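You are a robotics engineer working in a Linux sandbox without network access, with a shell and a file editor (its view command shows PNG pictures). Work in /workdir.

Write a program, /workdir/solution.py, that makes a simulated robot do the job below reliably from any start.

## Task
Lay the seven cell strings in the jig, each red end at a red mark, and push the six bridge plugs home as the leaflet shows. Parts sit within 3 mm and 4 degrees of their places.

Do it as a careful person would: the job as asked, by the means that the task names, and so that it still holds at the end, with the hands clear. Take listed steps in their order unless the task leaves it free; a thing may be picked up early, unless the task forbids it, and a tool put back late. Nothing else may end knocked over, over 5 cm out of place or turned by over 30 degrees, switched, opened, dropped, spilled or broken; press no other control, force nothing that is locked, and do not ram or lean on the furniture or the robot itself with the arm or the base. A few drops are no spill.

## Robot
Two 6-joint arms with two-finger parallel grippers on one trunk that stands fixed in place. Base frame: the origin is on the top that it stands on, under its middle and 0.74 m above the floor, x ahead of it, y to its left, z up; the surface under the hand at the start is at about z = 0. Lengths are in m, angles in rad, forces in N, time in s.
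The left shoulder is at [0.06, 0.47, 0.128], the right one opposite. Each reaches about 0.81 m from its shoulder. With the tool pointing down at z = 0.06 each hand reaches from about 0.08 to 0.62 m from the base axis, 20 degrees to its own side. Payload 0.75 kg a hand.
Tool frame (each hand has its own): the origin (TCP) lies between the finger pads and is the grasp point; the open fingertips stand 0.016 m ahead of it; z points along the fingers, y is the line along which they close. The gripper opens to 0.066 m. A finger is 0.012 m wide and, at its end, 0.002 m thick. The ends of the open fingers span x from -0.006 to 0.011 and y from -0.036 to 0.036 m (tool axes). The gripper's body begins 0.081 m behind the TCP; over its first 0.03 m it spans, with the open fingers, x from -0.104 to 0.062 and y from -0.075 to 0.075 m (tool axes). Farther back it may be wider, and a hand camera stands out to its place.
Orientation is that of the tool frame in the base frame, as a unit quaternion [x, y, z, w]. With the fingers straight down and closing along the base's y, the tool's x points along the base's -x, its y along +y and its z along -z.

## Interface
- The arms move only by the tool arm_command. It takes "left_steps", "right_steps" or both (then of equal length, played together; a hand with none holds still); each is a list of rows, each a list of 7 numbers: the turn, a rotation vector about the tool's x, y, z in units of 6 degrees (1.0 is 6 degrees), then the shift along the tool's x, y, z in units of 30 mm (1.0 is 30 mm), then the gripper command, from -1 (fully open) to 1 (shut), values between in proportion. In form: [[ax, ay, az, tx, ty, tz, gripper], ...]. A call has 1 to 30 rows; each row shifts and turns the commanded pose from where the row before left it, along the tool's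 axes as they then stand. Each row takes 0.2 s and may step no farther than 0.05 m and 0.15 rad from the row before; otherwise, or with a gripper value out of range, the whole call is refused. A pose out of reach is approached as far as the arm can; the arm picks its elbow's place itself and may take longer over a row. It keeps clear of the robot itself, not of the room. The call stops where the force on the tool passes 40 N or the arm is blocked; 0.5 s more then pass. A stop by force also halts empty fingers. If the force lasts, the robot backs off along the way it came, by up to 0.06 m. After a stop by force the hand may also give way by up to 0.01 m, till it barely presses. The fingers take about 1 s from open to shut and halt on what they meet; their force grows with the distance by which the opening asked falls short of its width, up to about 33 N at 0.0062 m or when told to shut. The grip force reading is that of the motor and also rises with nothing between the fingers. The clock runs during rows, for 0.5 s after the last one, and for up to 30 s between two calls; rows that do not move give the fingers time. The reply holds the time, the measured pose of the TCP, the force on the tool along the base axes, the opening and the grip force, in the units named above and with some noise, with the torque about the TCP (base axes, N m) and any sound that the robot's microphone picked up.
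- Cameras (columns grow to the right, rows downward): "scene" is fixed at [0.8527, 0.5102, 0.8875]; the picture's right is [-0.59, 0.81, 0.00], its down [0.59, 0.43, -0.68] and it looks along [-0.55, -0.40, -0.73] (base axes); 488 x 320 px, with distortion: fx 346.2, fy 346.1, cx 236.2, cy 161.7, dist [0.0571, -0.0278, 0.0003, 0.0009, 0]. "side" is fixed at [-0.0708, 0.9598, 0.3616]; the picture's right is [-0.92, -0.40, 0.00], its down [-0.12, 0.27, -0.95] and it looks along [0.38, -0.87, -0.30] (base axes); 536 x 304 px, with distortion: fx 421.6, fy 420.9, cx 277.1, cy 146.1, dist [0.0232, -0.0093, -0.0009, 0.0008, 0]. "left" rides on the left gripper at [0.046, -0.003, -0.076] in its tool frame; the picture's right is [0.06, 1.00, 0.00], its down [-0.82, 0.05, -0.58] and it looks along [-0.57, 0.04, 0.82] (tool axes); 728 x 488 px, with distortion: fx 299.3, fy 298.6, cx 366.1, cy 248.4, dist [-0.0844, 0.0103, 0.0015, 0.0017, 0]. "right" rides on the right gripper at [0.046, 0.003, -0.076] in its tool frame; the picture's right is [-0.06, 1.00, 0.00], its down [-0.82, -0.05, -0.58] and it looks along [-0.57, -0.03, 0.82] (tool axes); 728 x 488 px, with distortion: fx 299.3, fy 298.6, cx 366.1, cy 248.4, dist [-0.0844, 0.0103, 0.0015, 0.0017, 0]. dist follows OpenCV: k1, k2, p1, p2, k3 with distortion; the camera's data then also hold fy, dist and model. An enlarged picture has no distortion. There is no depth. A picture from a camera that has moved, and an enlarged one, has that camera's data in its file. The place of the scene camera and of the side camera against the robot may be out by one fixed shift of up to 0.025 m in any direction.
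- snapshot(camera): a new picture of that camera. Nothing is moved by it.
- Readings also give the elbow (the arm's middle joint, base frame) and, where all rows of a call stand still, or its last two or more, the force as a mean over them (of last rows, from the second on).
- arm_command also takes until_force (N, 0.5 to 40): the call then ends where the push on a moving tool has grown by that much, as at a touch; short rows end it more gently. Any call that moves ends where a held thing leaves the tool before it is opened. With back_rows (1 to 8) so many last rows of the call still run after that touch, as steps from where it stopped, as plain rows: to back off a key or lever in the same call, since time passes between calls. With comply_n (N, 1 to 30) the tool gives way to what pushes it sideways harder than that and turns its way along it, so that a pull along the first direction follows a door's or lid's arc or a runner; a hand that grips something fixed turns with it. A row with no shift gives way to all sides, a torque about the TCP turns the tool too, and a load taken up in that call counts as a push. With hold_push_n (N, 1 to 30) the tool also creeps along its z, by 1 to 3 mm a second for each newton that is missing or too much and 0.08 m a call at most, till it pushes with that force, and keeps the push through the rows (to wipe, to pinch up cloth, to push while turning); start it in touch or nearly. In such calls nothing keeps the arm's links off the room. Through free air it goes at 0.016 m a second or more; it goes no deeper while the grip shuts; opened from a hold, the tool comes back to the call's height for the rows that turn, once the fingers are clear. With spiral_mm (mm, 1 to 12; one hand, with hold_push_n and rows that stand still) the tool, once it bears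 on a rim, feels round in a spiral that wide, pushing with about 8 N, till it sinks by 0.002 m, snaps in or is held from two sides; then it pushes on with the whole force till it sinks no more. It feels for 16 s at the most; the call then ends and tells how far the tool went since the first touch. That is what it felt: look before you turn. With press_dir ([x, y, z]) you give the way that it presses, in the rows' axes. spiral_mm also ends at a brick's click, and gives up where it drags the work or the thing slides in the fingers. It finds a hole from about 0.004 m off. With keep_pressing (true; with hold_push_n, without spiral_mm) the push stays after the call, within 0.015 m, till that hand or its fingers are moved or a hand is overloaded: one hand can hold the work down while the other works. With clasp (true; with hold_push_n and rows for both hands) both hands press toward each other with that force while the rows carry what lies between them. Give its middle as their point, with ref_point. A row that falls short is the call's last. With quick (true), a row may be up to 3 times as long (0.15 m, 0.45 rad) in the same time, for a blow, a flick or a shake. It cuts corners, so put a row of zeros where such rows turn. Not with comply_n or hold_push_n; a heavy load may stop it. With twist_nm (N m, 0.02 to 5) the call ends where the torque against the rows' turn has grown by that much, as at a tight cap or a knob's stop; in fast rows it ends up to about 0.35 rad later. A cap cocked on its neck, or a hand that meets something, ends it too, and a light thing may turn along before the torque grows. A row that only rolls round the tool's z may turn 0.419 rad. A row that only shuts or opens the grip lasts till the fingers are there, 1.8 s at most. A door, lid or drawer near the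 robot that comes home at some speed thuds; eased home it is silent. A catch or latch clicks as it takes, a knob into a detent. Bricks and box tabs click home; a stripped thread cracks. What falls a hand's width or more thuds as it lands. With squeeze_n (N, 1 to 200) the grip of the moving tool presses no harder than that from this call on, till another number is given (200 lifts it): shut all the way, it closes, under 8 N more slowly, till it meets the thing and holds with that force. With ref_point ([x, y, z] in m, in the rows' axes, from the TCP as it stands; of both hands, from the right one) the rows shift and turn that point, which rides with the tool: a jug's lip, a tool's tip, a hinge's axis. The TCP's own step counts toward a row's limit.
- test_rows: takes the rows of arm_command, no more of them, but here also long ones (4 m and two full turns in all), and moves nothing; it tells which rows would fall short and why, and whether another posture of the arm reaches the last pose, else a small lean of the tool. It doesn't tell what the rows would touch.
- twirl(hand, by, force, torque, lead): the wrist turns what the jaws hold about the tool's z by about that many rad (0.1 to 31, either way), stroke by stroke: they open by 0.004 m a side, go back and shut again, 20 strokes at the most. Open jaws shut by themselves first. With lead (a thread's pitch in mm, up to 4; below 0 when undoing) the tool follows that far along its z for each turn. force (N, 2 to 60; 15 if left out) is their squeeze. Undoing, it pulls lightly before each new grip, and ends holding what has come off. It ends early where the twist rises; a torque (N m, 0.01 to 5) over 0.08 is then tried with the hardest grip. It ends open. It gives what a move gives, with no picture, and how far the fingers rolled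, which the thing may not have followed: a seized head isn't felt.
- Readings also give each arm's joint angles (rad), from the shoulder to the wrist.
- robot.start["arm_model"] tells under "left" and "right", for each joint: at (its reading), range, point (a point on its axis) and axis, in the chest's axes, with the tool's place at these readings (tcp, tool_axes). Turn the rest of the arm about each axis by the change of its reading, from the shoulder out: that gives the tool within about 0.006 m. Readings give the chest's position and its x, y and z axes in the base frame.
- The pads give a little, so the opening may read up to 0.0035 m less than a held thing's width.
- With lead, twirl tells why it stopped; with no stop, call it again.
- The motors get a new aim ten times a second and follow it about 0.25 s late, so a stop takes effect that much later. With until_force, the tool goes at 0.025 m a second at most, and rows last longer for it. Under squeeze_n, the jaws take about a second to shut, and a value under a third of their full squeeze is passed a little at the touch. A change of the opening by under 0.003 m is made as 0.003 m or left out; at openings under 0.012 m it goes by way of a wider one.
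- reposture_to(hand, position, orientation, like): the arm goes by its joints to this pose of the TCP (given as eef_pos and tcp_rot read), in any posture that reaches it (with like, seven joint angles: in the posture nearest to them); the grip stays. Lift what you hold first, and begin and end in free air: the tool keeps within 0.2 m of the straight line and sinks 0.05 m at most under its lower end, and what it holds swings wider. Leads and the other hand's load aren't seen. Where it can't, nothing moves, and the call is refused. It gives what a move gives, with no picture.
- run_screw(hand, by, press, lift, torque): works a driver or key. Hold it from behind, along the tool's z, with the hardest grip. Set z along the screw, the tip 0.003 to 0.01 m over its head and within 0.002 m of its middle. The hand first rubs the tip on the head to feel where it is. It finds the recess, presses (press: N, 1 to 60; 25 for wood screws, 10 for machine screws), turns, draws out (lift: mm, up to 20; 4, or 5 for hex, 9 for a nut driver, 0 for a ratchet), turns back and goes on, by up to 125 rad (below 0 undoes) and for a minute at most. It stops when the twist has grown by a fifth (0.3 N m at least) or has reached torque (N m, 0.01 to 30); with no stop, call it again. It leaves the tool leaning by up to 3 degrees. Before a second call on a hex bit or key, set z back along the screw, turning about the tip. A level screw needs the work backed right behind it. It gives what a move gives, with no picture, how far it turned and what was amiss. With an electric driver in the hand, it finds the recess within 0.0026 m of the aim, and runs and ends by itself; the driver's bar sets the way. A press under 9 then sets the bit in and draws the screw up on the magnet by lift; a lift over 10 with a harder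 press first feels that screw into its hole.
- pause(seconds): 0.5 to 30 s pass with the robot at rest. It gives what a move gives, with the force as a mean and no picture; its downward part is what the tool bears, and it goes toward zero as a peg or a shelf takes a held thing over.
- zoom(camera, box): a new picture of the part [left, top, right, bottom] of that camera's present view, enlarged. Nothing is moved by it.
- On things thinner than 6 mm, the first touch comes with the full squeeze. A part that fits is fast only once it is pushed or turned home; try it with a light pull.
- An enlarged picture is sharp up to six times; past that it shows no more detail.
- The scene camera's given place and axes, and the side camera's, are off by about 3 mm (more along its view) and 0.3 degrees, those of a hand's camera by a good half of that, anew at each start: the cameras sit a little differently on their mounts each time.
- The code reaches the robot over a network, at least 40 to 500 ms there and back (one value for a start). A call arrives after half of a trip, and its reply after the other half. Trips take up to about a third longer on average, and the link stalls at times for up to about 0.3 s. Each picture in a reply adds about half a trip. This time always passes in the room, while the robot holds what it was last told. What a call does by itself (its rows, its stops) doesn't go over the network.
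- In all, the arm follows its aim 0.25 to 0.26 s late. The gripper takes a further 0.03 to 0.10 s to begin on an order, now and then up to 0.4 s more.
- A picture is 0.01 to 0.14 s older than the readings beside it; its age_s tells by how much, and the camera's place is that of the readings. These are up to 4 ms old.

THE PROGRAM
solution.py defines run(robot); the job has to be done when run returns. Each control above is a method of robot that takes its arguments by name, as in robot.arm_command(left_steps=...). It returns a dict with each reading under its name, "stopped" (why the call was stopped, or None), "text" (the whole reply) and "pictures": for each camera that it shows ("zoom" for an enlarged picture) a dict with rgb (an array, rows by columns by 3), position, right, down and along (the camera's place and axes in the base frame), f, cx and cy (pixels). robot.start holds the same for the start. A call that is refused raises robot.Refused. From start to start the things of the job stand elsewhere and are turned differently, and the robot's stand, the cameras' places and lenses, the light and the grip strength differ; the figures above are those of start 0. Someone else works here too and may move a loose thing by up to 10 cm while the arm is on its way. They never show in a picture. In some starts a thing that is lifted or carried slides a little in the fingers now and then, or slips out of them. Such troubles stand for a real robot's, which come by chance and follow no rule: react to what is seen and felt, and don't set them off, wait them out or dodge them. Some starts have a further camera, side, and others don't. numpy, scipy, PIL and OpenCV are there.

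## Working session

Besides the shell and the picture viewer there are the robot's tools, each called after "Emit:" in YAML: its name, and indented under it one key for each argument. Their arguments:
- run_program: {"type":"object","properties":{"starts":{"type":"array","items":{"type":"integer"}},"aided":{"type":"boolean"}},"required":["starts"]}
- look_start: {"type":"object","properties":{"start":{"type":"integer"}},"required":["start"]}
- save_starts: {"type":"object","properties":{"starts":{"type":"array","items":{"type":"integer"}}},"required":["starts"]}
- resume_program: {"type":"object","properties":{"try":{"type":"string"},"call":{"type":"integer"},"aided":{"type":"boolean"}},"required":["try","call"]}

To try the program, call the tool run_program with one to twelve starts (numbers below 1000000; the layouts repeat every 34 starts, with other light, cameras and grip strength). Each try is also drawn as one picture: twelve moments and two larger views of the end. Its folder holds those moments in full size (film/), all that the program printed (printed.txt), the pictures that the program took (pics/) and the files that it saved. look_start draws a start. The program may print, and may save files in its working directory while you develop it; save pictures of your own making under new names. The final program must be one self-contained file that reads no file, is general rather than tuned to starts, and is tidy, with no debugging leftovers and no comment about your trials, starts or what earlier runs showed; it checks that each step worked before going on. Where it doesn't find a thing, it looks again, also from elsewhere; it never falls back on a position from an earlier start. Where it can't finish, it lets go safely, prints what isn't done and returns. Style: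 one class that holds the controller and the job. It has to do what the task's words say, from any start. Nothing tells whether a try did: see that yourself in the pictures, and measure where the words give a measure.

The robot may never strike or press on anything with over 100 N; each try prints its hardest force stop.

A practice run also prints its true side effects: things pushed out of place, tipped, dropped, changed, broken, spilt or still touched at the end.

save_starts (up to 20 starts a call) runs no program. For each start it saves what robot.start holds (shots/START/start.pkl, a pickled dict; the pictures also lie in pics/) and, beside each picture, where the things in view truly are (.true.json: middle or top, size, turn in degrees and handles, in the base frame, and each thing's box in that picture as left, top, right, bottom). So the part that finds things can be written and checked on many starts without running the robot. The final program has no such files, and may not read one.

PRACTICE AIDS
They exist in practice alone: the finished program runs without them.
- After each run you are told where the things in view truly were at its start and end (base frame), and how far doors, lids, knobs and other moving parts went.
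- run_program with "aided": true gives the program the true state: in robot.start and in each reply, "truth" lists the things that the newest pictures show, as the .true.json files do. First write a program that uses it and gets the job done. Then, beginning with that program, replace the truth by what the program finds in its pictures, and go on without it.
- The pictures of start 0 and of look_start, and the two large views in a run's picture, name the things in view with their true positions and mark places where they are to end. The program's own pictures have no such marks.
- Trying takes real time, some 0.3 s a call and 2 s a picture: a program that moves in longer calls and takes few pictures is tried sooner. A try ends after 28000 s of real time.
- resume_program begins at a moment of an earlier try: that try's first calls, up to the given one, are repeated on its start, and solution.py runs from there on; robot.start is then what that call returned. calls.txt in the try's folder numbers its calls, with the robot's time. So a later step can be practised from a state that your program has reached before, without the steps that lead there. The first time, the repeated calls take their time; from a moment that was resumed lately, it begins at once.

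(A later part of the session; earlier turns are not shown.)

```bash
cd /workdir && cat src/c_find.py src/d_plan.py
```

```text
    # ------------------------------------------------------------ finding things

    def add(self, kind, frame):
        """Notes a thing that has been found: the nearest lost one of its kind, or a new one."""
        lost = [thing for thing in self.all(kind) if thing.lost]
        if lost:
            thing = min(lost, key=lambda t: norm(t.pose[:3, 3] - frame[:3, 3]))
        else:
            thing = SimpleNamespace(kind=kind)
            self.things.append(thing)
        thing.pose, thing.lost, thing.goal = frame, False, None
        return thing

    def all(self, *kinds):
        return [thing for thing in self.things if thing.kind in kinds]

    def missing(self, kind):
        return sum(not thing.lost for thing in self.all(kind)) < COUNT.get(kind, 1)

    def boxes(self, things):
        return [(self.where(thing) @ pose(box[:3]), box[3:]) for thing in things for box in BOXES[thing.kind]]

    def chart(self, view):
        """Enters on the map where a view shows the bare table and where something white."""
        points = apply(inv(view.pose), CELLS)
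        seen = in_frame(view, points) & (norm(points, axis=-1) < 3.5 * view.pose[2, 3])
        tint = colours(sample(view.image, project(view, points)))
        self.teal |= ndimage.binary_opening(seen & tint.teal)
        self.white |= seen & tint.white

    def white_patch(self, half, yaws, allowed):
        """The pose of the white rectangle on the map that is best surrounded by bare table."""
        value = np.where(self.teal, -1.0, self.white)
        for frame, size in self.boxes(self.all('jig', 'leaflet')):
            value[box_distance(CELLS + 0.01 * Z, frame, size) < 0.015] = -0.5
        span = int(norm(half) / CELL) + 4
        around = np.moveaxis(np.mgrid[-span:span + 1, -span:span + 1], 0, -1) * CELL
        best, best_score = None, 0.8
        for yaw in yaws:
            beyond = (abs(around @ spin(Z, yaw)[:2, :2]) - half).max(-1)
            inside, rim = beyond < 0, (beyond >= 0) & (beyond < 0.015)
            score = cv2.filter2D(value, -1, inside / inside.sum() - rim / rim.sum()) * allowed
            if score.max() > best_score:
                best, best_score = pose(CELLS.reshape(-1, 3)[score.argmax()], yaw * Z), score.max()
        return best

    def find_white(self, kind, views):
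        """Looks on the map for the leaflet or the holder, and confirms it in the views."""
        ahead = CELLS[..., 0] - self.jig.pose[0, 3]
        if kind == 'leaflet':
            guess = self.white_patch((0.03, 0.21), np.arange(-16, 17, 2) * DEG, (ahead > 0.12) & (ahead < 0.36))
            turn = pose(-0.03 * X, LEAFLET_LEAN * Y)
        else:
            guess = self.white_patch((0.09, 0.04), np.arange(0, 180, 4) * DEG, CELLS[..., 1] > self.wall)
            turn = pose()
        if guess is None:
            return
        thing, frame, count = SimpleNamespace(kind=kind), guess @ turn, 0
        for view in views:
            result = self.fit(view, thing, frame, [0.02, 0.02, 0.001, 0.005, 0.005, 0.08], 0.03)
            if result.share > 0.55 and result.count > max(count, 35):
                frame, count = self.rested(view, kind, result.pose), result.count
        if count:
            self.add(kind, frame)

    def find_wall(self):
        """The wall stands along the table's right edge."""
        bare = self.teal[(CELLS[:, 0, 0] > 0.15) & (CELLS[:, 0, 0] < 0.6)]
        wide = np.flatnonzero(bare.sum(0) > 12)
        self.wall = min(self.wall, CELLS[0, wide[0], 1]) if len(wide) else self.wall

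    def over_jig(self, point):
        return box_distance(point, self.jig.pose, np.array([0.122, 0.17, 1])) < 0

    def rested(self, view, kind, frame):
        """Moves a fitted pose along the line of sight onto the table or the holder, if it is nearly there."""
        low = np.sort(corners(kind, frame)[:8, 2])[:4].mean() if kind != 'leaflet' else frame[2, 3]
        level = HOLDER_HEIGHT if kind == 'plug' and frame[2, 2] > 0.9 else 0
        if abs(low - level) > 0.007 or self.over_jig(frame[:3, 3]):
            return frame
        ray = frame[:3, 3] - view.pose[:3, 3]
        return pose(ray * (level - low) / ray[2]) @ frame

    def identify(self, view, thing, guesses, search):
        """The best fit of a part that is about at one of the guessed poses, or None."""
        kind, scores = thing.kind, []
        for guess in guesses:
            frame = inv(view.pose) @ guess
            seen = visible(view, frame, EDGES[kind], view.fingers + self.own_solids(thing, frame, guess[2, 2] > 0.9))
            scores.append(best_shift(view, frame, seen, search * view.focal[0] / frame[2, 3])[1] if len(seen) else 0)
        best, best_worth = None, 0
        for k in np.argsort(scores)[::-1][:6]:
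            result = self.fit(view, thing, guesses[k], [0.01, 0.01, 0.01, 0.06, 0.06, 0.15], search)
            result = self.fit(view, thing, result.pose, [0.004, 0.004, 0.004, 0.04, 0.04, 0.06])
            worth = result.count - 1.5 * (result.seen - result.count)
            if result.share > 0.65 and result.count > 0.2 * len(EDGES[kind]) and worth > best_worth:
                best, best_worth = result, worth
        return best

    def string_at(self, view, pixel):
        """Fits a string whose red cube is at a pixel, on the table or on top of the jig."""
        cells = grid(range(-138, -12, 9), (-13, 0, 13), (-18,))[:, :3]
        guesses = []
        for level in (0, RAIL_HEIGHT, RAIL_HEIGHT + 0.015):
            frames = pose(cast(view, pixel, level + 0.021)[0], np.outer(np.arange(360) * DEG, Z))
            blue = colours(sample(view.image, project(view, apply(inv(view.pose) @ frames, cells)))).blue
            blue = ndimage.gaussian_filter1d(blue.clip(0, 0.1).mean(1), 2, mode='wrap')
            if blue.max() > 0.03:
                guesses += [frames[(blue.argmax() + k) % 360] @ pose([-CUBE_X, 0, -0.021]) for k in (-3, 0, 3)]
        if guesses:
            view = self.look(view.arm, corners('string', guesses[1], 0.025))
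            return self.identify(view, SimpleNamespace(kind='string'), guesses, 0.012)
        return None

    def plug_at(self, view, pixel):
        """Fits a plug whose body is at a pixel, however it rests."""
        over_jig = self.over_jig(cast(view, pixel, RAIL_HEIGHT)[0])
        guesses = [pose(cast(view, pixel, max(height, over_jig * 0.03))[0], yaw * DEG * Z) @ rest @ pose(-0.012 * Z)
                   for rest, height in PLUG_RESTS for yaw in range(0, 180 if abs(rest[2, 2]) > 0.5 else 360, 15)]
        view = self.look(view.arm, corners('plug', guesses[0], 0.025))
        return self.identify(view, SimpleNamespace(kind='plug'), guesses, 0.012)

    def discover(self, view):
        """Examines the red and the yellow patches of a view that nothing known accounts for."""
        tint = colours(view.image)
        for kind, mask, examine in (('string', tint.red, self.string_at), ('plug', tint.yellow, self.plug_at)):
            if not self.missing(kind):
                continue
            tried = list(apply(self.jig.pose, MARKS)) if kind == 'string' else []
            for pixel, depth in zip(*patch_middles(mask)):
                spot, foot = cast(view, pixel, RAIL_HEIGHT)[0], cast(view, pixel, -0.005)
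                away = norm(spot - view.pose[:3, 3])
                known = [thing for thing in self.all(kind, 'leaflet') if not thing.lost]
                covers = [(inv(view.pose) @ frame, box_faces(half + 0.003)) for frame, half in self.boxes(known)]
                if (self.missing(kind) and depth * away / view.focal[0] > 0.003 and away < min(0.5, 2.2 * view.pose[2, 3])
                        and all(norm(spot - other) > 0.012 for other in tried)
                        and not hidden(apply(inv(view.pose), foot), covers)[0]):
                    tried.append(spot)
                    result = examine(view, pixel)
                    if result:
                        self.add(kind, self.rested(view, kind, result.pose))

    def observe(self, arm):
        """Takes a picture, follows up the loose things near the hand, and looks out for the missing ones."""
        view = self.look(arm)
        self.chart(view)
        for thing in self.all('holder', 'string', 'plug'):
            if thing.lost or any(a.held is thing for a in self.arms) or norm(thing.pose[:3, 3] - view.pose[:3, 3]) > 0.25:
                continue
            result = self.fit(view, thing, thing.pose, [0.004, 0.004, 0.001, 0.02, 0.02, 0.04], 0.005)
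            if result.seen < 0.2 * len(EDGES[thing.kind]):
                continue
            if result.share < 0.3:
                thing.lost, thing.goal = True, None
            elif result.share > 0.6 and thing.goal is None:
                thing.pose = self.rested(view, thing.kind, result.pose)
        if self.missing('holder'):
            self.find_white('holder', [view])
        self.discover(view)
        return view

    def turn_camera(self, target, distance, side=0.0, slant=0.0):
        """Brings a camera to where it sees a point past the fingers, if it can from that side and at that slant."""
        options = []
        for arm in self.arms:
            if arm.held:
                continue
            way = target - arm.shoulder
            tilt, turn = np.array(list(product((12, 25, 40, 55), range(-135, 136, 45)))).T * DEG
            tools = np.array([downward(NIL, np.arctan2(way[1], way[0]) + a, t - 14 * DEG) for t, a in zip(tilt, turn)])
            tools[:, :3, 3] = target - apply(tools @ arm.mount, distance * unit(np.array([[0, -0.38, 1]])))[:, 0]
            q, ok = self.reach(arm, tools)
            boxes = self.obstacles(arm, alone=True)
            ok &= np.minimum(self.body_gap(arm, q, boxes), self.finger_gap(tools, OPEN, boxes)) > 0.015
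            cost = abs(tilt - slant) + 0.15 * abs(turn - side) + 2 * norm(way)
            options += [(c, arm, tool) for c, tool in zip(cost[ok], tools[ok])]
        for _, arm, tool in sorted(options, key=lambda option: option[0])[:3]:
            arm.opening = OPEN
            if self.clear_way(arm) and self.go(arm, tool):
                return arm
        return None

    def survey(self, kinds):
        """Looks over the table, from other sides if need be, until no thing of these kinds is missing."""
        reached = np.min([norm(CELLS - arm.shoulder * [1, 1, 0], axis=-1) for arm in self.arms], 0)
        views = []
        for side, distance in ((0, 0.33), (np.pi / 2, 0.27), (-np.pi / 2, 0.22)):
            unseen = (reached < 0.74) & (reached > 0.1) & (CELLS[..., 0] > 0.08) & (abs(CELLS[..., 1]) < 0.62)
            for frame, half in self.boxes(self.all('leaflet')):
                unseen &= box_distance(CELLS, frame, half) > 0.03
            while any(map(self.missing, kinds)):
                worth = ndimage.uniform_filter(1.0 * unseen, 25) * unseen
                if worth.max() < 0.25:
                    break
                for thing in self.all(*kinds):
                    if thing.lost:
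                        worth *= 0.1 + np.exp(-norm(CELLS - thing.pose[:3, 3], axis=-1) / 0.1)
                target = CELLS.reshape(-1, 3)[(ndimage.gaussian_filter(worth, 6) * unseen).argmax()]
                unseen &= norm(CELLS - target, axis=-1) > 0.07
                arm = self.turn_camera(target, distance, side)
                if arm:
                    views.append(self.observe(arm))
                    self.find_wall()
                    if self.missing('leaflet'):
                        self.find_white('leaflet', views)
                    points = apply(inv(views[-1].pose), CELLS[unseen])
                    unseen[unseen] = ~(in_frame(views[-1], points, 45) & ~hidden(points, views[-1].fingers)
                                       & (points[:, 1] < 0) & (norm(points, axis=1) < 1.45 * views[-1].pose[2, 3]))

    # ------------------------------------------------------------ planning

    def obstacles(self, arm, skip=None, alone=False):
        """Boxes (frame, half size) that the arm has to keep clear of, the table first; alone leaves out the other arm."""
        boxes = [(pose([0.3, 0, -0.5]), np.array([2, 2, 0.5])),
                 (pose([0.3, self.wall - 0.5, 0.5]), np.array([1, 0.5, 1])),
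                 (pose(), np.array([0.045, 0.045, 0.05])),
                 (spin(Y, -0.2) @ pose([0, 0, 0.3]), np.array([0.035, 0.03, 0.3]))]
        for each in self.arms:
            boxes += [(pose(each.shoulder * [1, 1, 0], turn * Z), np.array(half))
                      for turn in (0, np.pi / 4) for half in ([0.075, 0.075, 0.02], [0.05, 0.05, 0.17])]
        if not alone:
            other = self.other(arm)
            elbow, tool = links(other.shoulder, other.q + other.offset)
            boxes.append((tool @ pose([-0.02, 0, -0.1]), np.array([0.09, 0.08, 0.12])))
            boxes += [(pose(p), np.full(3, 0.04)) for p in np.linspace(elbow, apply(tool, -HAND * Z), 5)]
        return boxes + self.boxes([thing for thing in self.things if thing is not arm.held and thing is not skip])

    @staticmethod
    def body_gap(arm, q, boxes):
        """The least gap round the gripper's body and the arm at true joint angles q."""
        elbow, tool = links(arm.shoulder, q)
        corner = arm.shoulder + (spin(Z, q[:, 0]) @ spin(Y, q[:, 1]))[:, :3, 2] * UPPER_ARM[2]
        limbs = np.concatenate([corner[None], np.linspace(elbow, tool[:, :3, 3] - HAND * tool[:, :3, 2], 6)])
        return np.minimum(ball_clearance(apply(tool, HAND_BALLS[:, :3]), HAND_BALLS[:, 3], boxes),
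                          ball_clearance(limbs.swapaxes(0, 1), 0.05, boxes))

    @staticmethod
    def finger_gap(tools, opening, boxes):
        return ball_clearance(apply(tools, np.concatenate(finger_points(opening))), 0.0, boxes)

    @staticmethod
    def load_gap(kind, frames, boxes):
        return ball_clearance(apply(frames, CARRIED_BALLS[kind][:, :3]), CARRIED_BALLS[kind][:, 3], boxes)

    @staticmethod
    def reach(arm, tool):
        """True joint angles for tool poses, and whether each is well within range and away from the arm's own foot."""
        q = joints_for(arm.shoulder, tool)
        body = tool[..., :2, 3] - 0.1 * tool[..., :2, 2] - arm.shoulder[:2]
        return q, ((q > JOINT_LOW) & (q < JOINT_HIGH)).all(-1) & (norm(body, axis=-1) > 0.19)

    def setbacks(self, arm, tools):
        """How often the arm has failed at about each of the tool poses."""
        return sum((norm(tools[..., :3, 3] - tool[:3, 3], axis=-1) < 0.015)
                   & (norm(tools[..., :3, :3] - tool[:3, :3], axis=(-1, -2)) < 0.2)
                   for who, tool in self.failures if who is arm)

    def room(self, arm, tools, width, boxes):
        """How much room the hand has to come down to each tool pose round a thing, and the opening that gives most."""
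        room, opening = np.full(len(tools), -1.0), np.zeros(len(tools))
        rows = np.flatnonzero((tools[:, 2, 2] < -0.5) & (norm(tools[:, :3, 3] - arm.shoulder, axis=1) < 0.8))
        for height in (HOVER, 0):
            if len(rows):
                q, ok = self.reach(arm, raised(tools[rows], height))
                rows, q = rows[ok], q[ok]
        if len(rows):
            body = self.body_gap(arm, q, boxes) - 0.002
            extras = np.array([0.016, 0.011, 0.007] if width else [0])
            slack = np.array([np.minimum(self.finger_gap(tools[rows], width + extra, boxes[1:]), extra / 2 or 0.008)
                              for extra in extras])
            room[rows], opening[rows] = np.minimum(body, slack.max(0)), width + extras[slack.argmax(0)]
        return room, opening

    def routes(self, arm, start, goal):
        """Ways between two sets of true joint angles, each as legs: up, across and down; the lowest first."""
        ends = links(arm.shoulder, np.array([start, goal]))[1]
        part = np.linspace(0, 1, 25)[:, None]
        swung = links(arm.shoulder, start + part * (goal - start))[1]
        flat = ends[0, :3, 3] + part * (ends[1, :3, 3] - ends[0, :3, 3])
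        bowed = flat + np.sin(np.pi * part) * [0.06, 0, 0]
        for height, track in product((0, 0.075, 0.1, 0.13, 0.17, 0.22, 0.28), (flat, swung[:, :3, 3], bowed)):
            across = swung.copy()
            across[:, :2, 3] = track[:, :2]
            across[:, 2, 3] = np.maximum(flat[:, 2], height)
            legs = [self.straight(arm, ends[0], across[0], 8), joints_for(arm.shoulder, across),
                    self.straight(arm, across[-1], ends[1], 8)]
            path = np.vstack(legs)
            if abs(np.diff(path, axis=0)).max() < 0.6 and ((path > JOINT_LOW - 0.3) & (path < JOINT_HIGH + 0.08)).all():
                yield [leg for leg in legs if abs(leg[-1] - leg[0]).max() > 0.002]

    def go(self, arm, goal):
        """Moves through free air to a tool pose. Tells whether it got there."""
        boxes = self.obstacles(arm)
        best, best_slack = None, -0.012
        for legs in self.routes(arm, arm.q + arm.offset, joints_for(arm.shoulder, goal)):
            if not legs:
                return True
            path = np.vstack([self.timed(arm, leg, 0.012) for leg in legs])
            tools = links(arm.shoulder, path)[1]
            gap = np.minimum(self.body_gap(arm, path, boxes), self.finger_gap(tools, max(arm.opening, arm.width), boxes))
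            if arm.held:
                gap = np.minimum(gap, self.load_gap(arm.held.kind, tools @ arm.grip, boxes))
            steps = np.r_[0, np.cumsum(abs(np.diff(path, axis=0)).max(1))]
            wanted = np.minimum(0.016, np.minimum(gap[0] + 0.04 * steps, gap[-1] + 0.04 * (steps[-1] - steps)) - 0.002)
            slack = (gap - wanted).min()
            if slack > best_slack:
                best, best_slack = legs, slack
            if slack >= 0:
                break
        return best is not None and self.travel(arm, best)

    def park(self, arm):
        spot = downward([0.33, arm.side * 0.43, 0.19])
        return norm(self.tool(arm)[:3, 3] - spot[:3, 3]) < 0.03 or self.go(arm, spot)

    def clear_way(self, arm):
        """Takes the other arm out of this one's way."""
        other = self.other(arm)
        return other.side * self.tool(other)[1, 3] > 0.36 or self.park(other)

    def table(self):
        """The cells of the map that lie well inside the table's edges."""
        return ndimage.binary_erosion(ndimage.binary_fill_holes(ndimage.binary_closing(self.teal, iterations=6)),
                                      iterations=8)

    def holds(self, kind):
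        return [SimpleNamespace(arm=arm, grasp=grasp, cost=cost) for arm in self.arms for grasp, cost in GRASPS[kind]]

    def free_spots(self, kind):
        """Poses in which a part can be laid down on the bare table."""
        boxes = self.obstacles(self.left, alone=True)[1:]
        places = CELLS[::9, ::9][self.table()[::9, ::9]]
        rest = pose() if kind == 'string' else raised(PLUG_RESTS[0][0] @ pose(-0.012 * Z), 0.006)
        spots = (pose(places[:, None], np.outer(np.arange(8) * np.pi / 4, Z)) @ rest).reshape(-1, 4, 4)
        return spots[self.load_gap(kind, spots, boxes) > 0.025]

    def hop_costs(self, kind, frames, holds, skip=None):
        """For each pose of a part and each hold (arm, grasp, cost): what it costs to take or leave the part there,
        and the pose that goes with that cost, among those which look alike."""
        twins = frames[:, None] @ TWINS[kind]
        costs = np.zeros(twins.shape[:2] + (len(holds),))
        for arm in self.arms:
            own = [k for k, hold in enumerate(holds) if hold.arm is arm]
            tools = twins[:, :, None] @ np.array([holds[k].grasp for k in own])
            room = self.room(arm, tools.reshape(-1, 4, 4), WIDTH[kind], self.obstacles(arm, skip, alone=True))[0]
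            cost = np.where(room > 0.002, 0.004 / room.clip(0.002) - 0.5, np.inf)
            strain = 3 * (0.76 + tools[..., 2, 2]).clip(0) + 6 * (norm(tools[..., :3, 3] - arm.shoulder, axis=-1) - 0.56).clip(0)
            costs[:, :, own] = cost.reshape(tools.shape[:3]) + strain + 0.7 * self.setbacks(arm, tools)
        return costs.min(1), twins[np.arange(len(frames))[:, None], costs.argmin(1)]

    def plan(self, goal, things):
        """The first hop of the cheapest way to bring one of the things to a goal, or None.

        A hop is one pick and one put with one arm. Where no single hop will do, the part is passed on by way of the
        table or of a free socket.
        """
        kind = goal.kind
        holds = self.holds(kind)
        holds += [SimpleNamespace(arm=arm, grasp=inv(arm.grip), cost=0.0) for arm in self.arms if arm.held]
        hold_cost = np.array([hold.cost for hold in holds])
        picks = []
        for thing in things:
            costs, frames = self.hop_costs(kind, self.where(thing)[None], holds, thing)
            if any(arm.held for arm in self.arms):
                costs[0, :-1], costs[0, -1] = np.inf, 0
            wrong_side = kind == 'string' and (thing.pose[1, 3] > self.jig.pose[1, 3]) != (goal.place[1, 3] > -LANE_PITCH / 2)
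            picks.append((thing, costs[0] + hold_cost + 1.0 * wrong_side, frames[0]))
        stops = [goal]
        for relayed in (False, True):
            if relayed:
                stops += [other for other in self.goals if other.kind == kind == 'plug' and other is not goal
                          and self.occupant(other) is None]
            frames = np.array([self.jig.pose @ stop.place @ pose(LOOSE * (kind == 'plug') * Z) for stop in stops])
            if relayed:
                frames = np.concatenate([frames, self.free_spots(kind)])
            costs, twins = self.hop_costs(kind, frames, holds, things[0] if len(things) == 1 else None)
            detour = 1.5 + 2 * norm(frames[:, :3, 3] - frames[0, :3, 3], axis=1) + (np.arange(len(frames)) < len(stops))
            onward = np.r_[0, np.full(len(frames) - 1, np.inf)]
            for _ in range(3 * relayed):
                by_hold = (costs + onward[:, None]).min(0) + hold_cost
                onward[1:] = (costs + by_hold)[1:, :2 * len(GRASPS[kind])].min(1) + detour[1:]
            totals = costs + onward[:, None]
            thing, cost, taken = min(picks, key=lambda pick: (pick[1] + totals).min())
            stop, hold = np.unravel_index((cost + totals).argmin(), totals.shape)
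            if cost[hold] + totals[stop, hold] < (np.inf if relayed else 3):
                return SimpleNamespace(thing=thing, arm=holds[hold].arm, grasp=holds[hold].grasp, source=taken[hold],
                                       target=twins[stop, hold], stop=stops[stop] if stop < len(stops) else None,
                                       cost=cost[hold] + totals[stop, hold])
        return None

    def touches(self, thing, point, way=NIL):
        """The best arm and tool pose for putting the shut fingertips on a point of a thing and taking it along a way."""
        options = []
        for arm in self.arms:
            yaw, lean = np.array(list(product(range(0, 360, 30), (0, 15, -15, 30, 45)))).T * DEG
            tools = np.array([downward(point, a, b) @ pose(-TIP - 0.0048 * np.sign(b) * X) for a, b in zip(yaw, lean)])
            boxes = self.obstacles(arm, thing, alone=True)
            room = np.min([self.room(arm, pose(k * way) @ tools, 0, boxes)[0] for k in (0, 0.5, 1)], 0)
            cost = 2 * abs(lean) + 0.3 * abs(np.sin(yaw)) - 100 * room + 3 * norm(point - arm.shoulder)
            cost += 0.5 * self.setbacks(arm, tools)
            options += [(c, arm, tool) for c, tool in zip(cost[room > 0.002], tools[room > 0.002])]
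        return min(options, key=lambda option: option[0])[1:] if options else (None, None)

    def drags(self, things):
        """Ways (thing, shift) to slide one of the things to where it is easier to take, the best first."""
        options = []
        ways = np.array([length * spin(Z, a * DEG)[:3, 0] for length in (0.025, 0.05, 0.08) for a in range(0, 360, 20)])
        for thing in things:
            boxes = self.obstacles(self.left, thing, alone=True)[1:]
            gaps = np.array([self.load_gap(thing.kind, pose(k * ways) @ thing.pose, boxes) for k in np.linspace(0, 1, 9)])
            ends = pose(ways) @ thing.pose
            cell = np.round((ends[:, :2, 3] - CELLS[0, 0, :2]) / CELL).astype(int).clip(0, np.array(self.teal.shape) - 1)
            away = np.min([norm(ends[:, :3, 3] - arm.shoulder, axis=1) for arm in self.arms], 0)
            cost = (self.hop_costs(thing.kind, ends, self.holds(thing.kind), thing)[0].min(1).clip(None, 3)
                    - 30 * gaps[-1] + 6 * norm(ways, axis=1) + 10 * (away - 0.5).clip(0) + ~self.table()[tuple(cell.T)]
                    + 400 * (np.minimum(gaps[0], 0.004) - gaps.min(0)).clip(0))
            options += [(c, thing, way) for c, way in zip(cost, ways)]
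        return [option[1:] for option in sorted(options, key=lambda option: option[0])]
```

```bash
cd /workdir && cat src/e_work.py src/f_job.py src/z_run.py dev/common.py dev/trace.py build.sh
```

```text
    # ------------------------------------------------------------ handling

    def measure(self, arm, thing, margin=0.02):
        """An enlarged view of a thing and its fit there, or None in its place if the thing isn't as expected."""
        frame = self.where(thing)
        view = self.look(arm, corners(thing.kind, frame, margin))
        result = self.fit(view, thing, frame, np.repeat([0.003, 0.05], 3), 0.007)
        result = self.fit(view, thing, result.pose, np.repeat([0.003, 0.05], 3))
        if result.share < 0.7 and arm.held is thing:
            pivot = self.tool(arm) @ pose(TIP - 0.004 * Z)
            guesses = pivot @ spin(Y, np.arange(-48, 49, 4) * DEG) @ inv(pivot) @ frame
            result = self.identify(view, thing, guesses, 0.012) or result
        if result.share < 0.55 or result.count < 20:
            return view, None
        if arm.held is thing:
            arm.grip = arm.mount @ result.frame
        return view, result

    def jig_in(self, view):
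        """The jig's pose as a view shows it, which takes out what is left of the arm's error at that place."""
        result = self.fit(view, self.jig, self.jig.pose, np.full(6, 1e-4), 0.004)
        return result.pose if result.share > 0.6 and result.count > 15 else self.jig.pose

    def pick(self, hop):
        """Takes a part and lifts it. Tells whether it is in the hand."""
        arm, thing = hop.arm, hop.thing
        thing.pose, width = hop.source, WIDTH[thing.kind]
        arm.opening = width + 0.016
        if not (self.clear_way(arm) and self.go(arm, raised(thing.pose @ hop.grasp, HOVER))):
            return False
        self.observe(arm)
        moved = twist(inv(hop.source) @ thing.pose)
        if thing.lost or norm(moved[:3]) > 0.025 or norm(moved[3:]) > 0.4:
            return False
        result = self.measure(arm, thing)[1]
        if result is None:
            thing.lost = True
            return False
        thing.pose = result.pose
        tool = thing.pose @ hop.grasp
        room, opening = self.room(arm, tool[None], width, self.obstacles(arm, thing))
        if room[0] < 0.0005:
            return False
        arm.opening = opening[0]
        if (self.settle(arm, raised(tool, 0.016)) and self.shift(arm, -0.016 * Z)
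                and self.settle(arm, tool, 0.0015, 2) and self.set_opening(arm, 0)
                and abs(arm.width + 0.0012 - width) < 0.003):
            arm.held, arm.grip = thing, inv(self.tool(arm)) @ thing.pose
            self.shift(arm, HOVER * Z)
            if arm.held:
                self.measure(arm, thing)
            return arm.held is thing
        self.let_go(arm, opening[0])
        return False

    def let_go(self, arm, opening):
        """Opens the fingers and lifts them clear."""
        if arm.held:
            arm.held.pose, arm.held = self.where(arm.held), None
        self.set_opening(arm, opening)
        self.shift(arm, 0.018 * Z)
        arm.opening = max(opening, 0.046)
        self.shift(arm, 0.022 * Z, 0.015)

    def put(self, hop):
        """Puts the held part where a hop takes it, and lets go once it is there. Tells whether it came that far."""
        arm, thing, target = hop.arm, hop.thing, hop.target
        if not (self.clear_way(arm) and self.go(arm, raised(target, 0.022) @ inv(arm.grip))) or not arm.held:
            return False
        view, result = self.measure(arm, thing, 0.03)
        jig = self.jig_in(view) if hop.stop else self.jig.pose
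        target = jig @ inv(self.jig.pose) @ target
        room, opening = self.room(arm, (target @ inv(arm.grip))[None], WIDTH[thing.kind], self.obstacles(arm))
        if result is None:
            self.set_down()
        if result is None or room[0] < 0:
            return False
        if hop.stop is None:
            there = self.lower(arm, target)
        elif thing.kind == 'string':
            there = self.lay(arm, target)
        else:
            there = self.insert(arm, target)
        if not there or not arm.held:
            self.shift(arm, 0.025 * Z)
            return False
        self.let_go(arm, opening[0])
        thing.goal = hop.stop if hop.stop and self.sits(arm, thing, hop.stop) else None
        return True

    def lower(self, arm, target, height=0.005, points=NIL):
        """Lines the held part up over a pose and lowers it straight down until it bears lightly."""
        return (self.settle(arm, raised(target, height) @ inv(arm.grip), 0.0007, 6, apply(arm.grip, points))
                and self.shift(arm, (target - self.where(arm.held))[2, 3] * Z - 0.0007 * Z, 0.004))

    def lay(self, arm, target):
        """Sets the string's held end into its lane first, a little short of the rail, and slides it back to it."""
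        end = np.sign(inv(arm.grip)[0, 3])
        pivot = pose(0.085 * end * X)
        entry = target @ pose(-0.0015 * end * X) @ pivot @ spin(Y, 1.2 * DEG * end) @ inv(pivot)
        return (self.lower(arm, entry, 0.008, np.outer([0.08, -0.03], end * X))
                and self.shift(arm, 0.002 * end * target[:3, 0]))

    def insert(self, arm, target):
        """Feels the plug's pins into their sockets. Tells whether they have sunk in."""
        thing, tips = arm.held, apply(arm.grip, np.outer(SIGNS, PIN_Y * Y) - PIN_LENGTH * Z)
        if not self.settle(arm, raised(target, PIN_LENGTH - LOOSE + 0.002) @ inv(arm.grip), 0.0009, 5, tips):
            return False
        self.bear(arm, 10, 3, spiral_mm=4)
        if not arm.held:
            return False
        self.measure(arm, thing)
        miss = twist(inv(target) @ self.where(thing))
        return miss[2] < 0.005 and norm(miss[:2]) < 0.004 and norm(miss[3:]) < 0.2

    def plugged(self, thing, goal):
        """Whether a plug stands with its pins in a goal's sockets."""
        there = inv(self.jig.pose @ goal.place) @ thing.pose
        return there[2, 2] > 0.98 and abs(there[1, 1]) > 0.98 and norm(there[:2, 3]) < 0.004 and there[2, 3] < 0.01

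    def sits(self, arm, thing, goal, height=0.0018):
        """Measures a part against the jig in one picture. Tells whether it sits at its goal."""
        view, result = self.measure(arm, thing, 0.03)
        if result is None:
            return False
        thing.pose = self.jig.pose @ inv(self.jig_in(view)) @ result.pose
        points = corners(thing.kind, pose())[:8:2]
        misses = abs(apply(inv(self.jig.pose @ goal.place) @ thing.pose @ TWINS[thing.kind], points) - points)
        return bool((misses < [0.0024, 0.0024, height]).all((1, 2)).any())

    def examine(self, thing, goal):
        """Looks at a part from close by and aslant, from two sides if need be, and notes whether it sits."""
        thing.goal = None
        for side in (0, 1.5):
            arm = self.turn_camera(thing.pose[:3, 3], 0.15, side, 50 * DEG)
            if arm and self.sits(arm, thing, goal):
                thing.goal = goal
                return
        if arm:
            self.observe(arm)

    def push_home(self, thing, goal):
        """Presses a plug that stands in its sockets with the shut fingertips."""
        arm, tool = self.touches(thing, apply(self.jig.pose @ goal.place, (0.024 + LOOSE) * Z))
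        if arm and self.clear_way(arm):
            arm.opening = 0
            if self.go(arm, raised(tool, 0.018)) and self.settle(arm, raised(tool, 0.003), 0.0012):
                for force in (24, 30):
                    if 'snap' in self.bear(arm, force, 10):
                        break
                self.shift(arm, 0.025 * Z)
                thing.pose = raised(thing.pose, RAIL_HEIGHT - thing.pose[2, 3])
        self.examine(thing, goal)

    def drag(self, things):
        """Slides a part that can't be taken where it is, with the shut fingertips on top of it."""
        def top(part):
            box = corners(part.kind, part.pose)[8:16] if part.kind == 'string' else corners(part.kind, part.pose)[:8]
            return np.r_[box.mean(0)[:2], box[:, 2].max()]

        for thing, way in self.drags(things)[:25]:
            arm, tool = self.touches(thing, top(thing), way)
            if arm:
                break
        else:
            return
        before, arm.opening = top(thing), 0.046
        if not (self.clear_way(arm) and self.go(arm, raised(tool, HOVER))):
            return
        self.observe(arm)
        if thing.lost or norm(top(thing) - before) > 0.02:
            return
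        self.set_opening(arm, 0)
        if self.settle(arm, pose(top(thing) - before + 0.003 * Z) @ tool, 0.0012):
            self.bear(arm, 4, 7, way)
            thing.pose = pose((self.tool(arm) - pose(top(thing) - before) @ tool)[:3, 3] * [1, 1, 0]) @ thing.pose
        self.shift(arm, HOVER * Z)
        self.set_opening(arm, OPEN)
        self.observe(arm)

    def set_down(self):
        """Lays whatever is in a hand on a free spot of the table, as nearly at rest as the grip allows."""
        for arm in self.arms:
            if not arm.held:
                continue
            thing, spots = arm.held, self.free_spots(arm.held.kind)[::8]
            here = self.where(thing)
            frames = pose(spots[:, :3, 3] * [1, 1, 0] - here[:3, 3] * [1, 1, 0]
                          - corners(thing.kind, here)[:, 2].min() * Z) @ here
            frames = frames[self.room(arm, frames @ inv(arm.grip), WIDTH[thing.kind], self.obstacles(arm))[0] > 0.003]
            if len(frames):
                target = frames[norm(frames[:, :3, 3] - here[:3, 3], axis=1).argmin()]
                if self.go(arm, raised(target, 0.02) @ inv(arm.grip)) and arm.held:
                    self.lower(arm, target)
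            self.let_go(arm, WIDTH[thing.kind] + 0.016)
            thing.lost = True

    def find_lost(self):
        """Looks for the things that aren't where they were, and forgets those that can't be found."""
        self.survey({thing.kind for thing in self.things if thing.lost})
        self.things = [thing for thing in self.things if not thing.lost]

    # ------------------------------------------------------------ the job

    def set_goals(self):
        """The places of the parts in the jig's frame, in the leaflet's order."""
        self.goals = [SimpleNamespace(kind='string', name=f'the string of lane {lane + 1}',
                                      place=pose([0, lane_y(lane), -LANE_DEPTH], np.pi * (red_side(lane) < 0) * Z))
                      for lane in (0, 2, 4, 6, 1, 3, 5)]
        self.goals += [SimpleNamespace(kind='plug', name=f'bridge plug {k + 1}', place=pose(centre))
                       for k, centre in enumerate(socket_centres())]

    def occupant(self, goal):
        """The part that lies about at a goal, if there is one."""
        for thing in self.all(goal.kind):
            there = inv(self.jig.pose @ goal.place) @ thing.pose
            if not thing.lost and not any(arm.held is thing for arm in self.arms) and norm(there[:3, 3]) < 0.02:
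                return thing
        return None

    def prepare(self):
        """Calibrates the arms and finds everything on the table. Tells whether the work can begin."""
        for arm in self.arms:
            self.resync(arm)
        views = []
        for arm in self.arms:
            own = self.learn_arm(arm)
            if not own:
                return False
            views += own
        for view in views:
            self.chart(view)
        self.find_wall()
        self.find_white('leaflet', views)
        self.survey(('leaflet', 'holder', 'string', 'plug'))
        return True

    def fill(self, goal):
        """Works at a goal until a part has been seen to sit there. Tells whether one does."""
        searched = False
        for _ in range(20):
            held = [arm.held for arm in self.arms if arm.held]
            if not held and any(thing.lost for thing in self.things):
                self.find_lost()
            if any(thing.goal is goal for thing in self.things):
                return True
            occupant = self.occupant(goal)
            if not held and occupant and goal.kind == 'plug' and self.plugged(occupant, goal):
                self.push_home(occupant, goal)
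                continue
            free = [thing for thing in self.all(goal.kind) if thing.goal is None and not thing.lost]
            things = held or [thing for thing in free if thing is occupant] or [
                thing for thing in free if self.over_jig(thing.pose[:3, 3])] or free
            if not things:
                if searched:
                    break
                searched = True
                self.survey([goal.kind])
                continue
            hop = self.plan(goal, things)
            if hop is None:
                self.set_down() if held else self.drag(things)
            elif held and not self.put(hop):
                self.failures.append((hop.arm, hop.target @ hop.grasp))
            elif not held and not self.pick(hop):
                self.failures.append((hop.arm, hop.source @ hop.grasp))
        self.set_down()
        return any(thing.goal is goal for thing in self.things)

    def inspect(self):
        """Looks at every part in the jig once more; those that don't sit right lose their goals."""
        for side in SIGNS:
            arm = self.turn_camera(apply(self.jig.pose, [0, side * 0.07, 0]), 0.27)
            doubtful = [thing for thing in self.things if thing.goal and side * (thing.goal.place[1, 3] + MM) > 0
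                        and not (arm and self.sits(arm, thing, thing.goal, 0.004))]
            for thing in doubtful:
                self.examine(thing, thing.goal)

    def run(self):
        try:
            if self.prepare():
                for _ in range(3):
                    for goal in self.goals:
                        self.fill(goal)
                    self.inspect()
                    if sum(thing.goal is not None for thing in self.things) == len(self.goals):
                        break
        except self.robot.Refused as refusal:
            print('The robot refused a move:', refusal)
        finally:
            self.set_down()
            for arm in self.arms:
                self.park(arm)
        undone = [goal.name for goal in self.goals if not any(thing.goal is goal for thing in self.things)]
        print('Not done: ' + ', '.join(undone) if undone else 'All strings are laid and all plugs are home.')


def run(robot):
    StringJob(robot).run()

import pickle, time
np.set_printoptions(precision=2, suppress=True, linewidth=190)
def mmdeg(T): return twist(T)*np.repeat([1e3,1/DEG],3)
def true_pose(t):
    yaw=np.radians(t['yaw']+90); c=np.array(t['centre'])
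    if 'string' in t['name']: return 'string',pose([c[0],c[1],c[2]-.0105],yaw*Z)
    if t['name']=='bridge plug':
        if t['tilt']>45: return 'plug',pose(c,yaw*Z)@spin(Y,-np.pi/2)@pose(-.0045*Z)
        return 'plug',pose(c,yaw*Z)@pose(-.0045*Z)
    if 'holder' in t['name']: return 'holder',pose([c[0],c[1],0],(yaw-np.pi/2)*Z)
    if 'leaflet' in t['name']: return 'leaflet',pose([c[0],c[1],0],yaw*Z)@pose(-.0965*X,LEAFLET_LEAN*Y)
    return None,None
def overlay(job,view,thing,res):
    im=view.image[...,:3].astype(np.uint8).copy()
    e=visible(view,res.frame,EDGES[thing.kind],job.solids(view,thing)+job.own_solids(thing,res.frame,res.pose[2,2]>.9))
    if len(e):
        _,px,ac=edge_pixels(view,res.frame,e); sc=(view.focal[0]/300)**.7; off,f=find_edges(view,px,ac,e[:,15:19],1.5*sc)
        for u,o in zip(px,f&(abs(off)<.8*sc)): cv2.circle(im,tuple(np.round(u*16).astype(int)),20,(0,255,0) if o else (255,0,255),-1,cv2.LINE_AA,4)
    return im[...,::-1].copy()
def near(j,kind,xy): return min((t for t in j.things if t.kind==kind),key=lambda t:norm(t.pose[:2,3]-xy))
_n=[0]
def shot(j,v,*pairs):
    im=v.image[...,2::-1].astype(np.uint8)
    for t,r in pairs:
        o=overlay(j,v,t,r); im=np.where((o!=v.image[...,2::-1]).any(2)[...,None],o,im)
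    _n[0]+=1; cv2.imwrite(f's{_n[0]}.png',im)
def sound(j): return ' '.join(l for l in j.reply['text'].split('\n') if not l.startswith(('left','right','time','chest')))
import traceback
def run(robot):
    np.set_printoptions(precision=1); j=StringJob(robot); F=open('trace.txt','w'); depth=[0]; stats=dict(); V=[]
    def log(*a): print(f"{j.reply.get('time',0):6.1f}",' '*depth[0],*a,file=F,flush=True)
    def P(T): return f"{T[:3,3]*1e3}"
    def wrap(name,before=None,after=None):
        f=getattr(j,name)
        def g(*a,**k):
            if before: log(name,before(*a,**k)); stats[name]=stats.get(name,0)+1
            depth[0]+=1
            try: r=f(*a,**k)
            finally: depth[0]-=1
            if after:
                m=after(r,*a,**k)
                if m is not None: log(name,'->',m)
            return r
        setattr(j,name,g)
    def hop(h): return 'None' if h is None else f"{h.arm.name} {P(h.source)} > {P(h.target)} lean {np.degrees(np.arctan2(h.grasp[0,2],-h.grasp[2,2])):.0f} cost {h.cost:.2f} {h.stop and h.stop.name}"
    def save(name='state.pkl'):
        d={k:v for k,v in j.__dict__.items() if not callable(v)}; pickle.dump((d|dict(robot=None,reply=None),[],None),open(name,'wb'))
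    def rel(t,g):
        return min((mmdeg(inv(j.jig.pose@g.place)@t.pose@w) for w in TWINS[t.kind]),key=lambda e:norm(e[3:]))
    last=[None]; look=j.look
    def logged(arm,around=None):
        v=look(arm,around); last[0]=v; v.n=len(V); V.append(0); return v
    j.look=logged
    def bad(v,t,r,tag):
        _n[0]+=1; cv2.imwrite(f'bad{_n[0]}_{tag}.jpg',overlay(j,v,t,r)); return f'bad{_n[0]}'
    def measured(r,arm,t,*a):
        v,res=r
        if res is None: return 'FAIL '+bad(v,t,SimpleNamespace(frame=inv(v.pose)@j.where(t),pose=j.where(t)),'measure')
        return f"{res.share:.2f} {res.count} {mmdeg(inv(pre[0])@res.pose)}"+(' '+bad(v,t,res,'low') if res.share<.7 else '')
    pre=[None]; meas=j.measure
    def m2(arm,t,*a): pre[0]=j.where(t); return meas(arm,t,*a)
    j.measure=m2
    wrap('measure',None,measured)
    wrap('prepare',None,lambda r:(save('start.pkl'),r,{k:len(j.all(k)) for k in BOXES})[1:])
    wrap('fill',lambda g:'== '+g.name,lambda r,g:None if r else 'FAILED')
    wrap('plan',None,lambda r,*a:'NO PLAN' if r is None else None)
    wrap('pick',hop,lambda r,h:f"{r} w {h.arm.width}"); wrap('put',hop)
    wrap('go',None,lambda r,a,g:None if r else f'FAILED {a.name} {P(j.tool(a))} {P(g)}')
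    wrap('play_rows',None,lambda r,a,*x,**k:(f"{k.get('hold_push_n','')} F {a.force} {sound(j)[:170]}") if r['stopped'] or 'heard' in r['text'] or 'hold_push_n' in k else None)
    wrap('settle',None,lambda r,a,g,*x:None if norm((j.tool(a)-g)[:3,3])<.0018 else f"{r} off {(j.tool(a)-g)[:3,3]*1e3}")
    wrap('lower',None,lambda r,a,g,*x:a.held and f"{mmdeg(inv(g)@j.where(a.held))}")
    wrap('lay',None,lambda r,a,g:a.held and f"{mmdeg(inv(g)@j.where(a.held))}")
    wrap('insert',None,lambda r,a,g:f"{r} {a.held and mmdeg(inv(g)@j.where(a.held))}")
    wrap('sits',None,lambda r,a,t,g,*x:f"{r} {rel(t,g)}")
    wrap('add',None,lambda r,k,T:f"{k} {P(T)} z {T[2,:3]}")
    wrap('push_home',lambda t,g:''); wrap('examine',lambda t,g:g.name); wrap('drag',lambda ts:' '.join(P(t.pose) for t in ts)); wrap('inspect',lambda:'')
    wrap('find_lost',lambda:' '.join(t.kind+P(t.pose) for t in j.things if t.lost)); wrap('survey',lambda k:k)
    sd=j.set_down
    def sd2():
        if any(a.held for a in j.arms): log('SET DOWN'); stats['set_down']=stats.get('set_down',0)+1
        return sd()
    j.set_down=sd2
    try: j.run()
    finally: save(); print(stats,len(V),'pics')
#!/bin/bash
# usage: build.sh [dev tail]   -> solution.py
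cd /workdir
cat src/[a-y]_*.py > job.py
if [ -n "$1" ]; then cat job.py dev/common.py dev/$1.py > solution.py; else cat job.py src/z_run.py > solution.py; fi
python3 -c "import ast;ast.parse(open('solution.py').read())"
```

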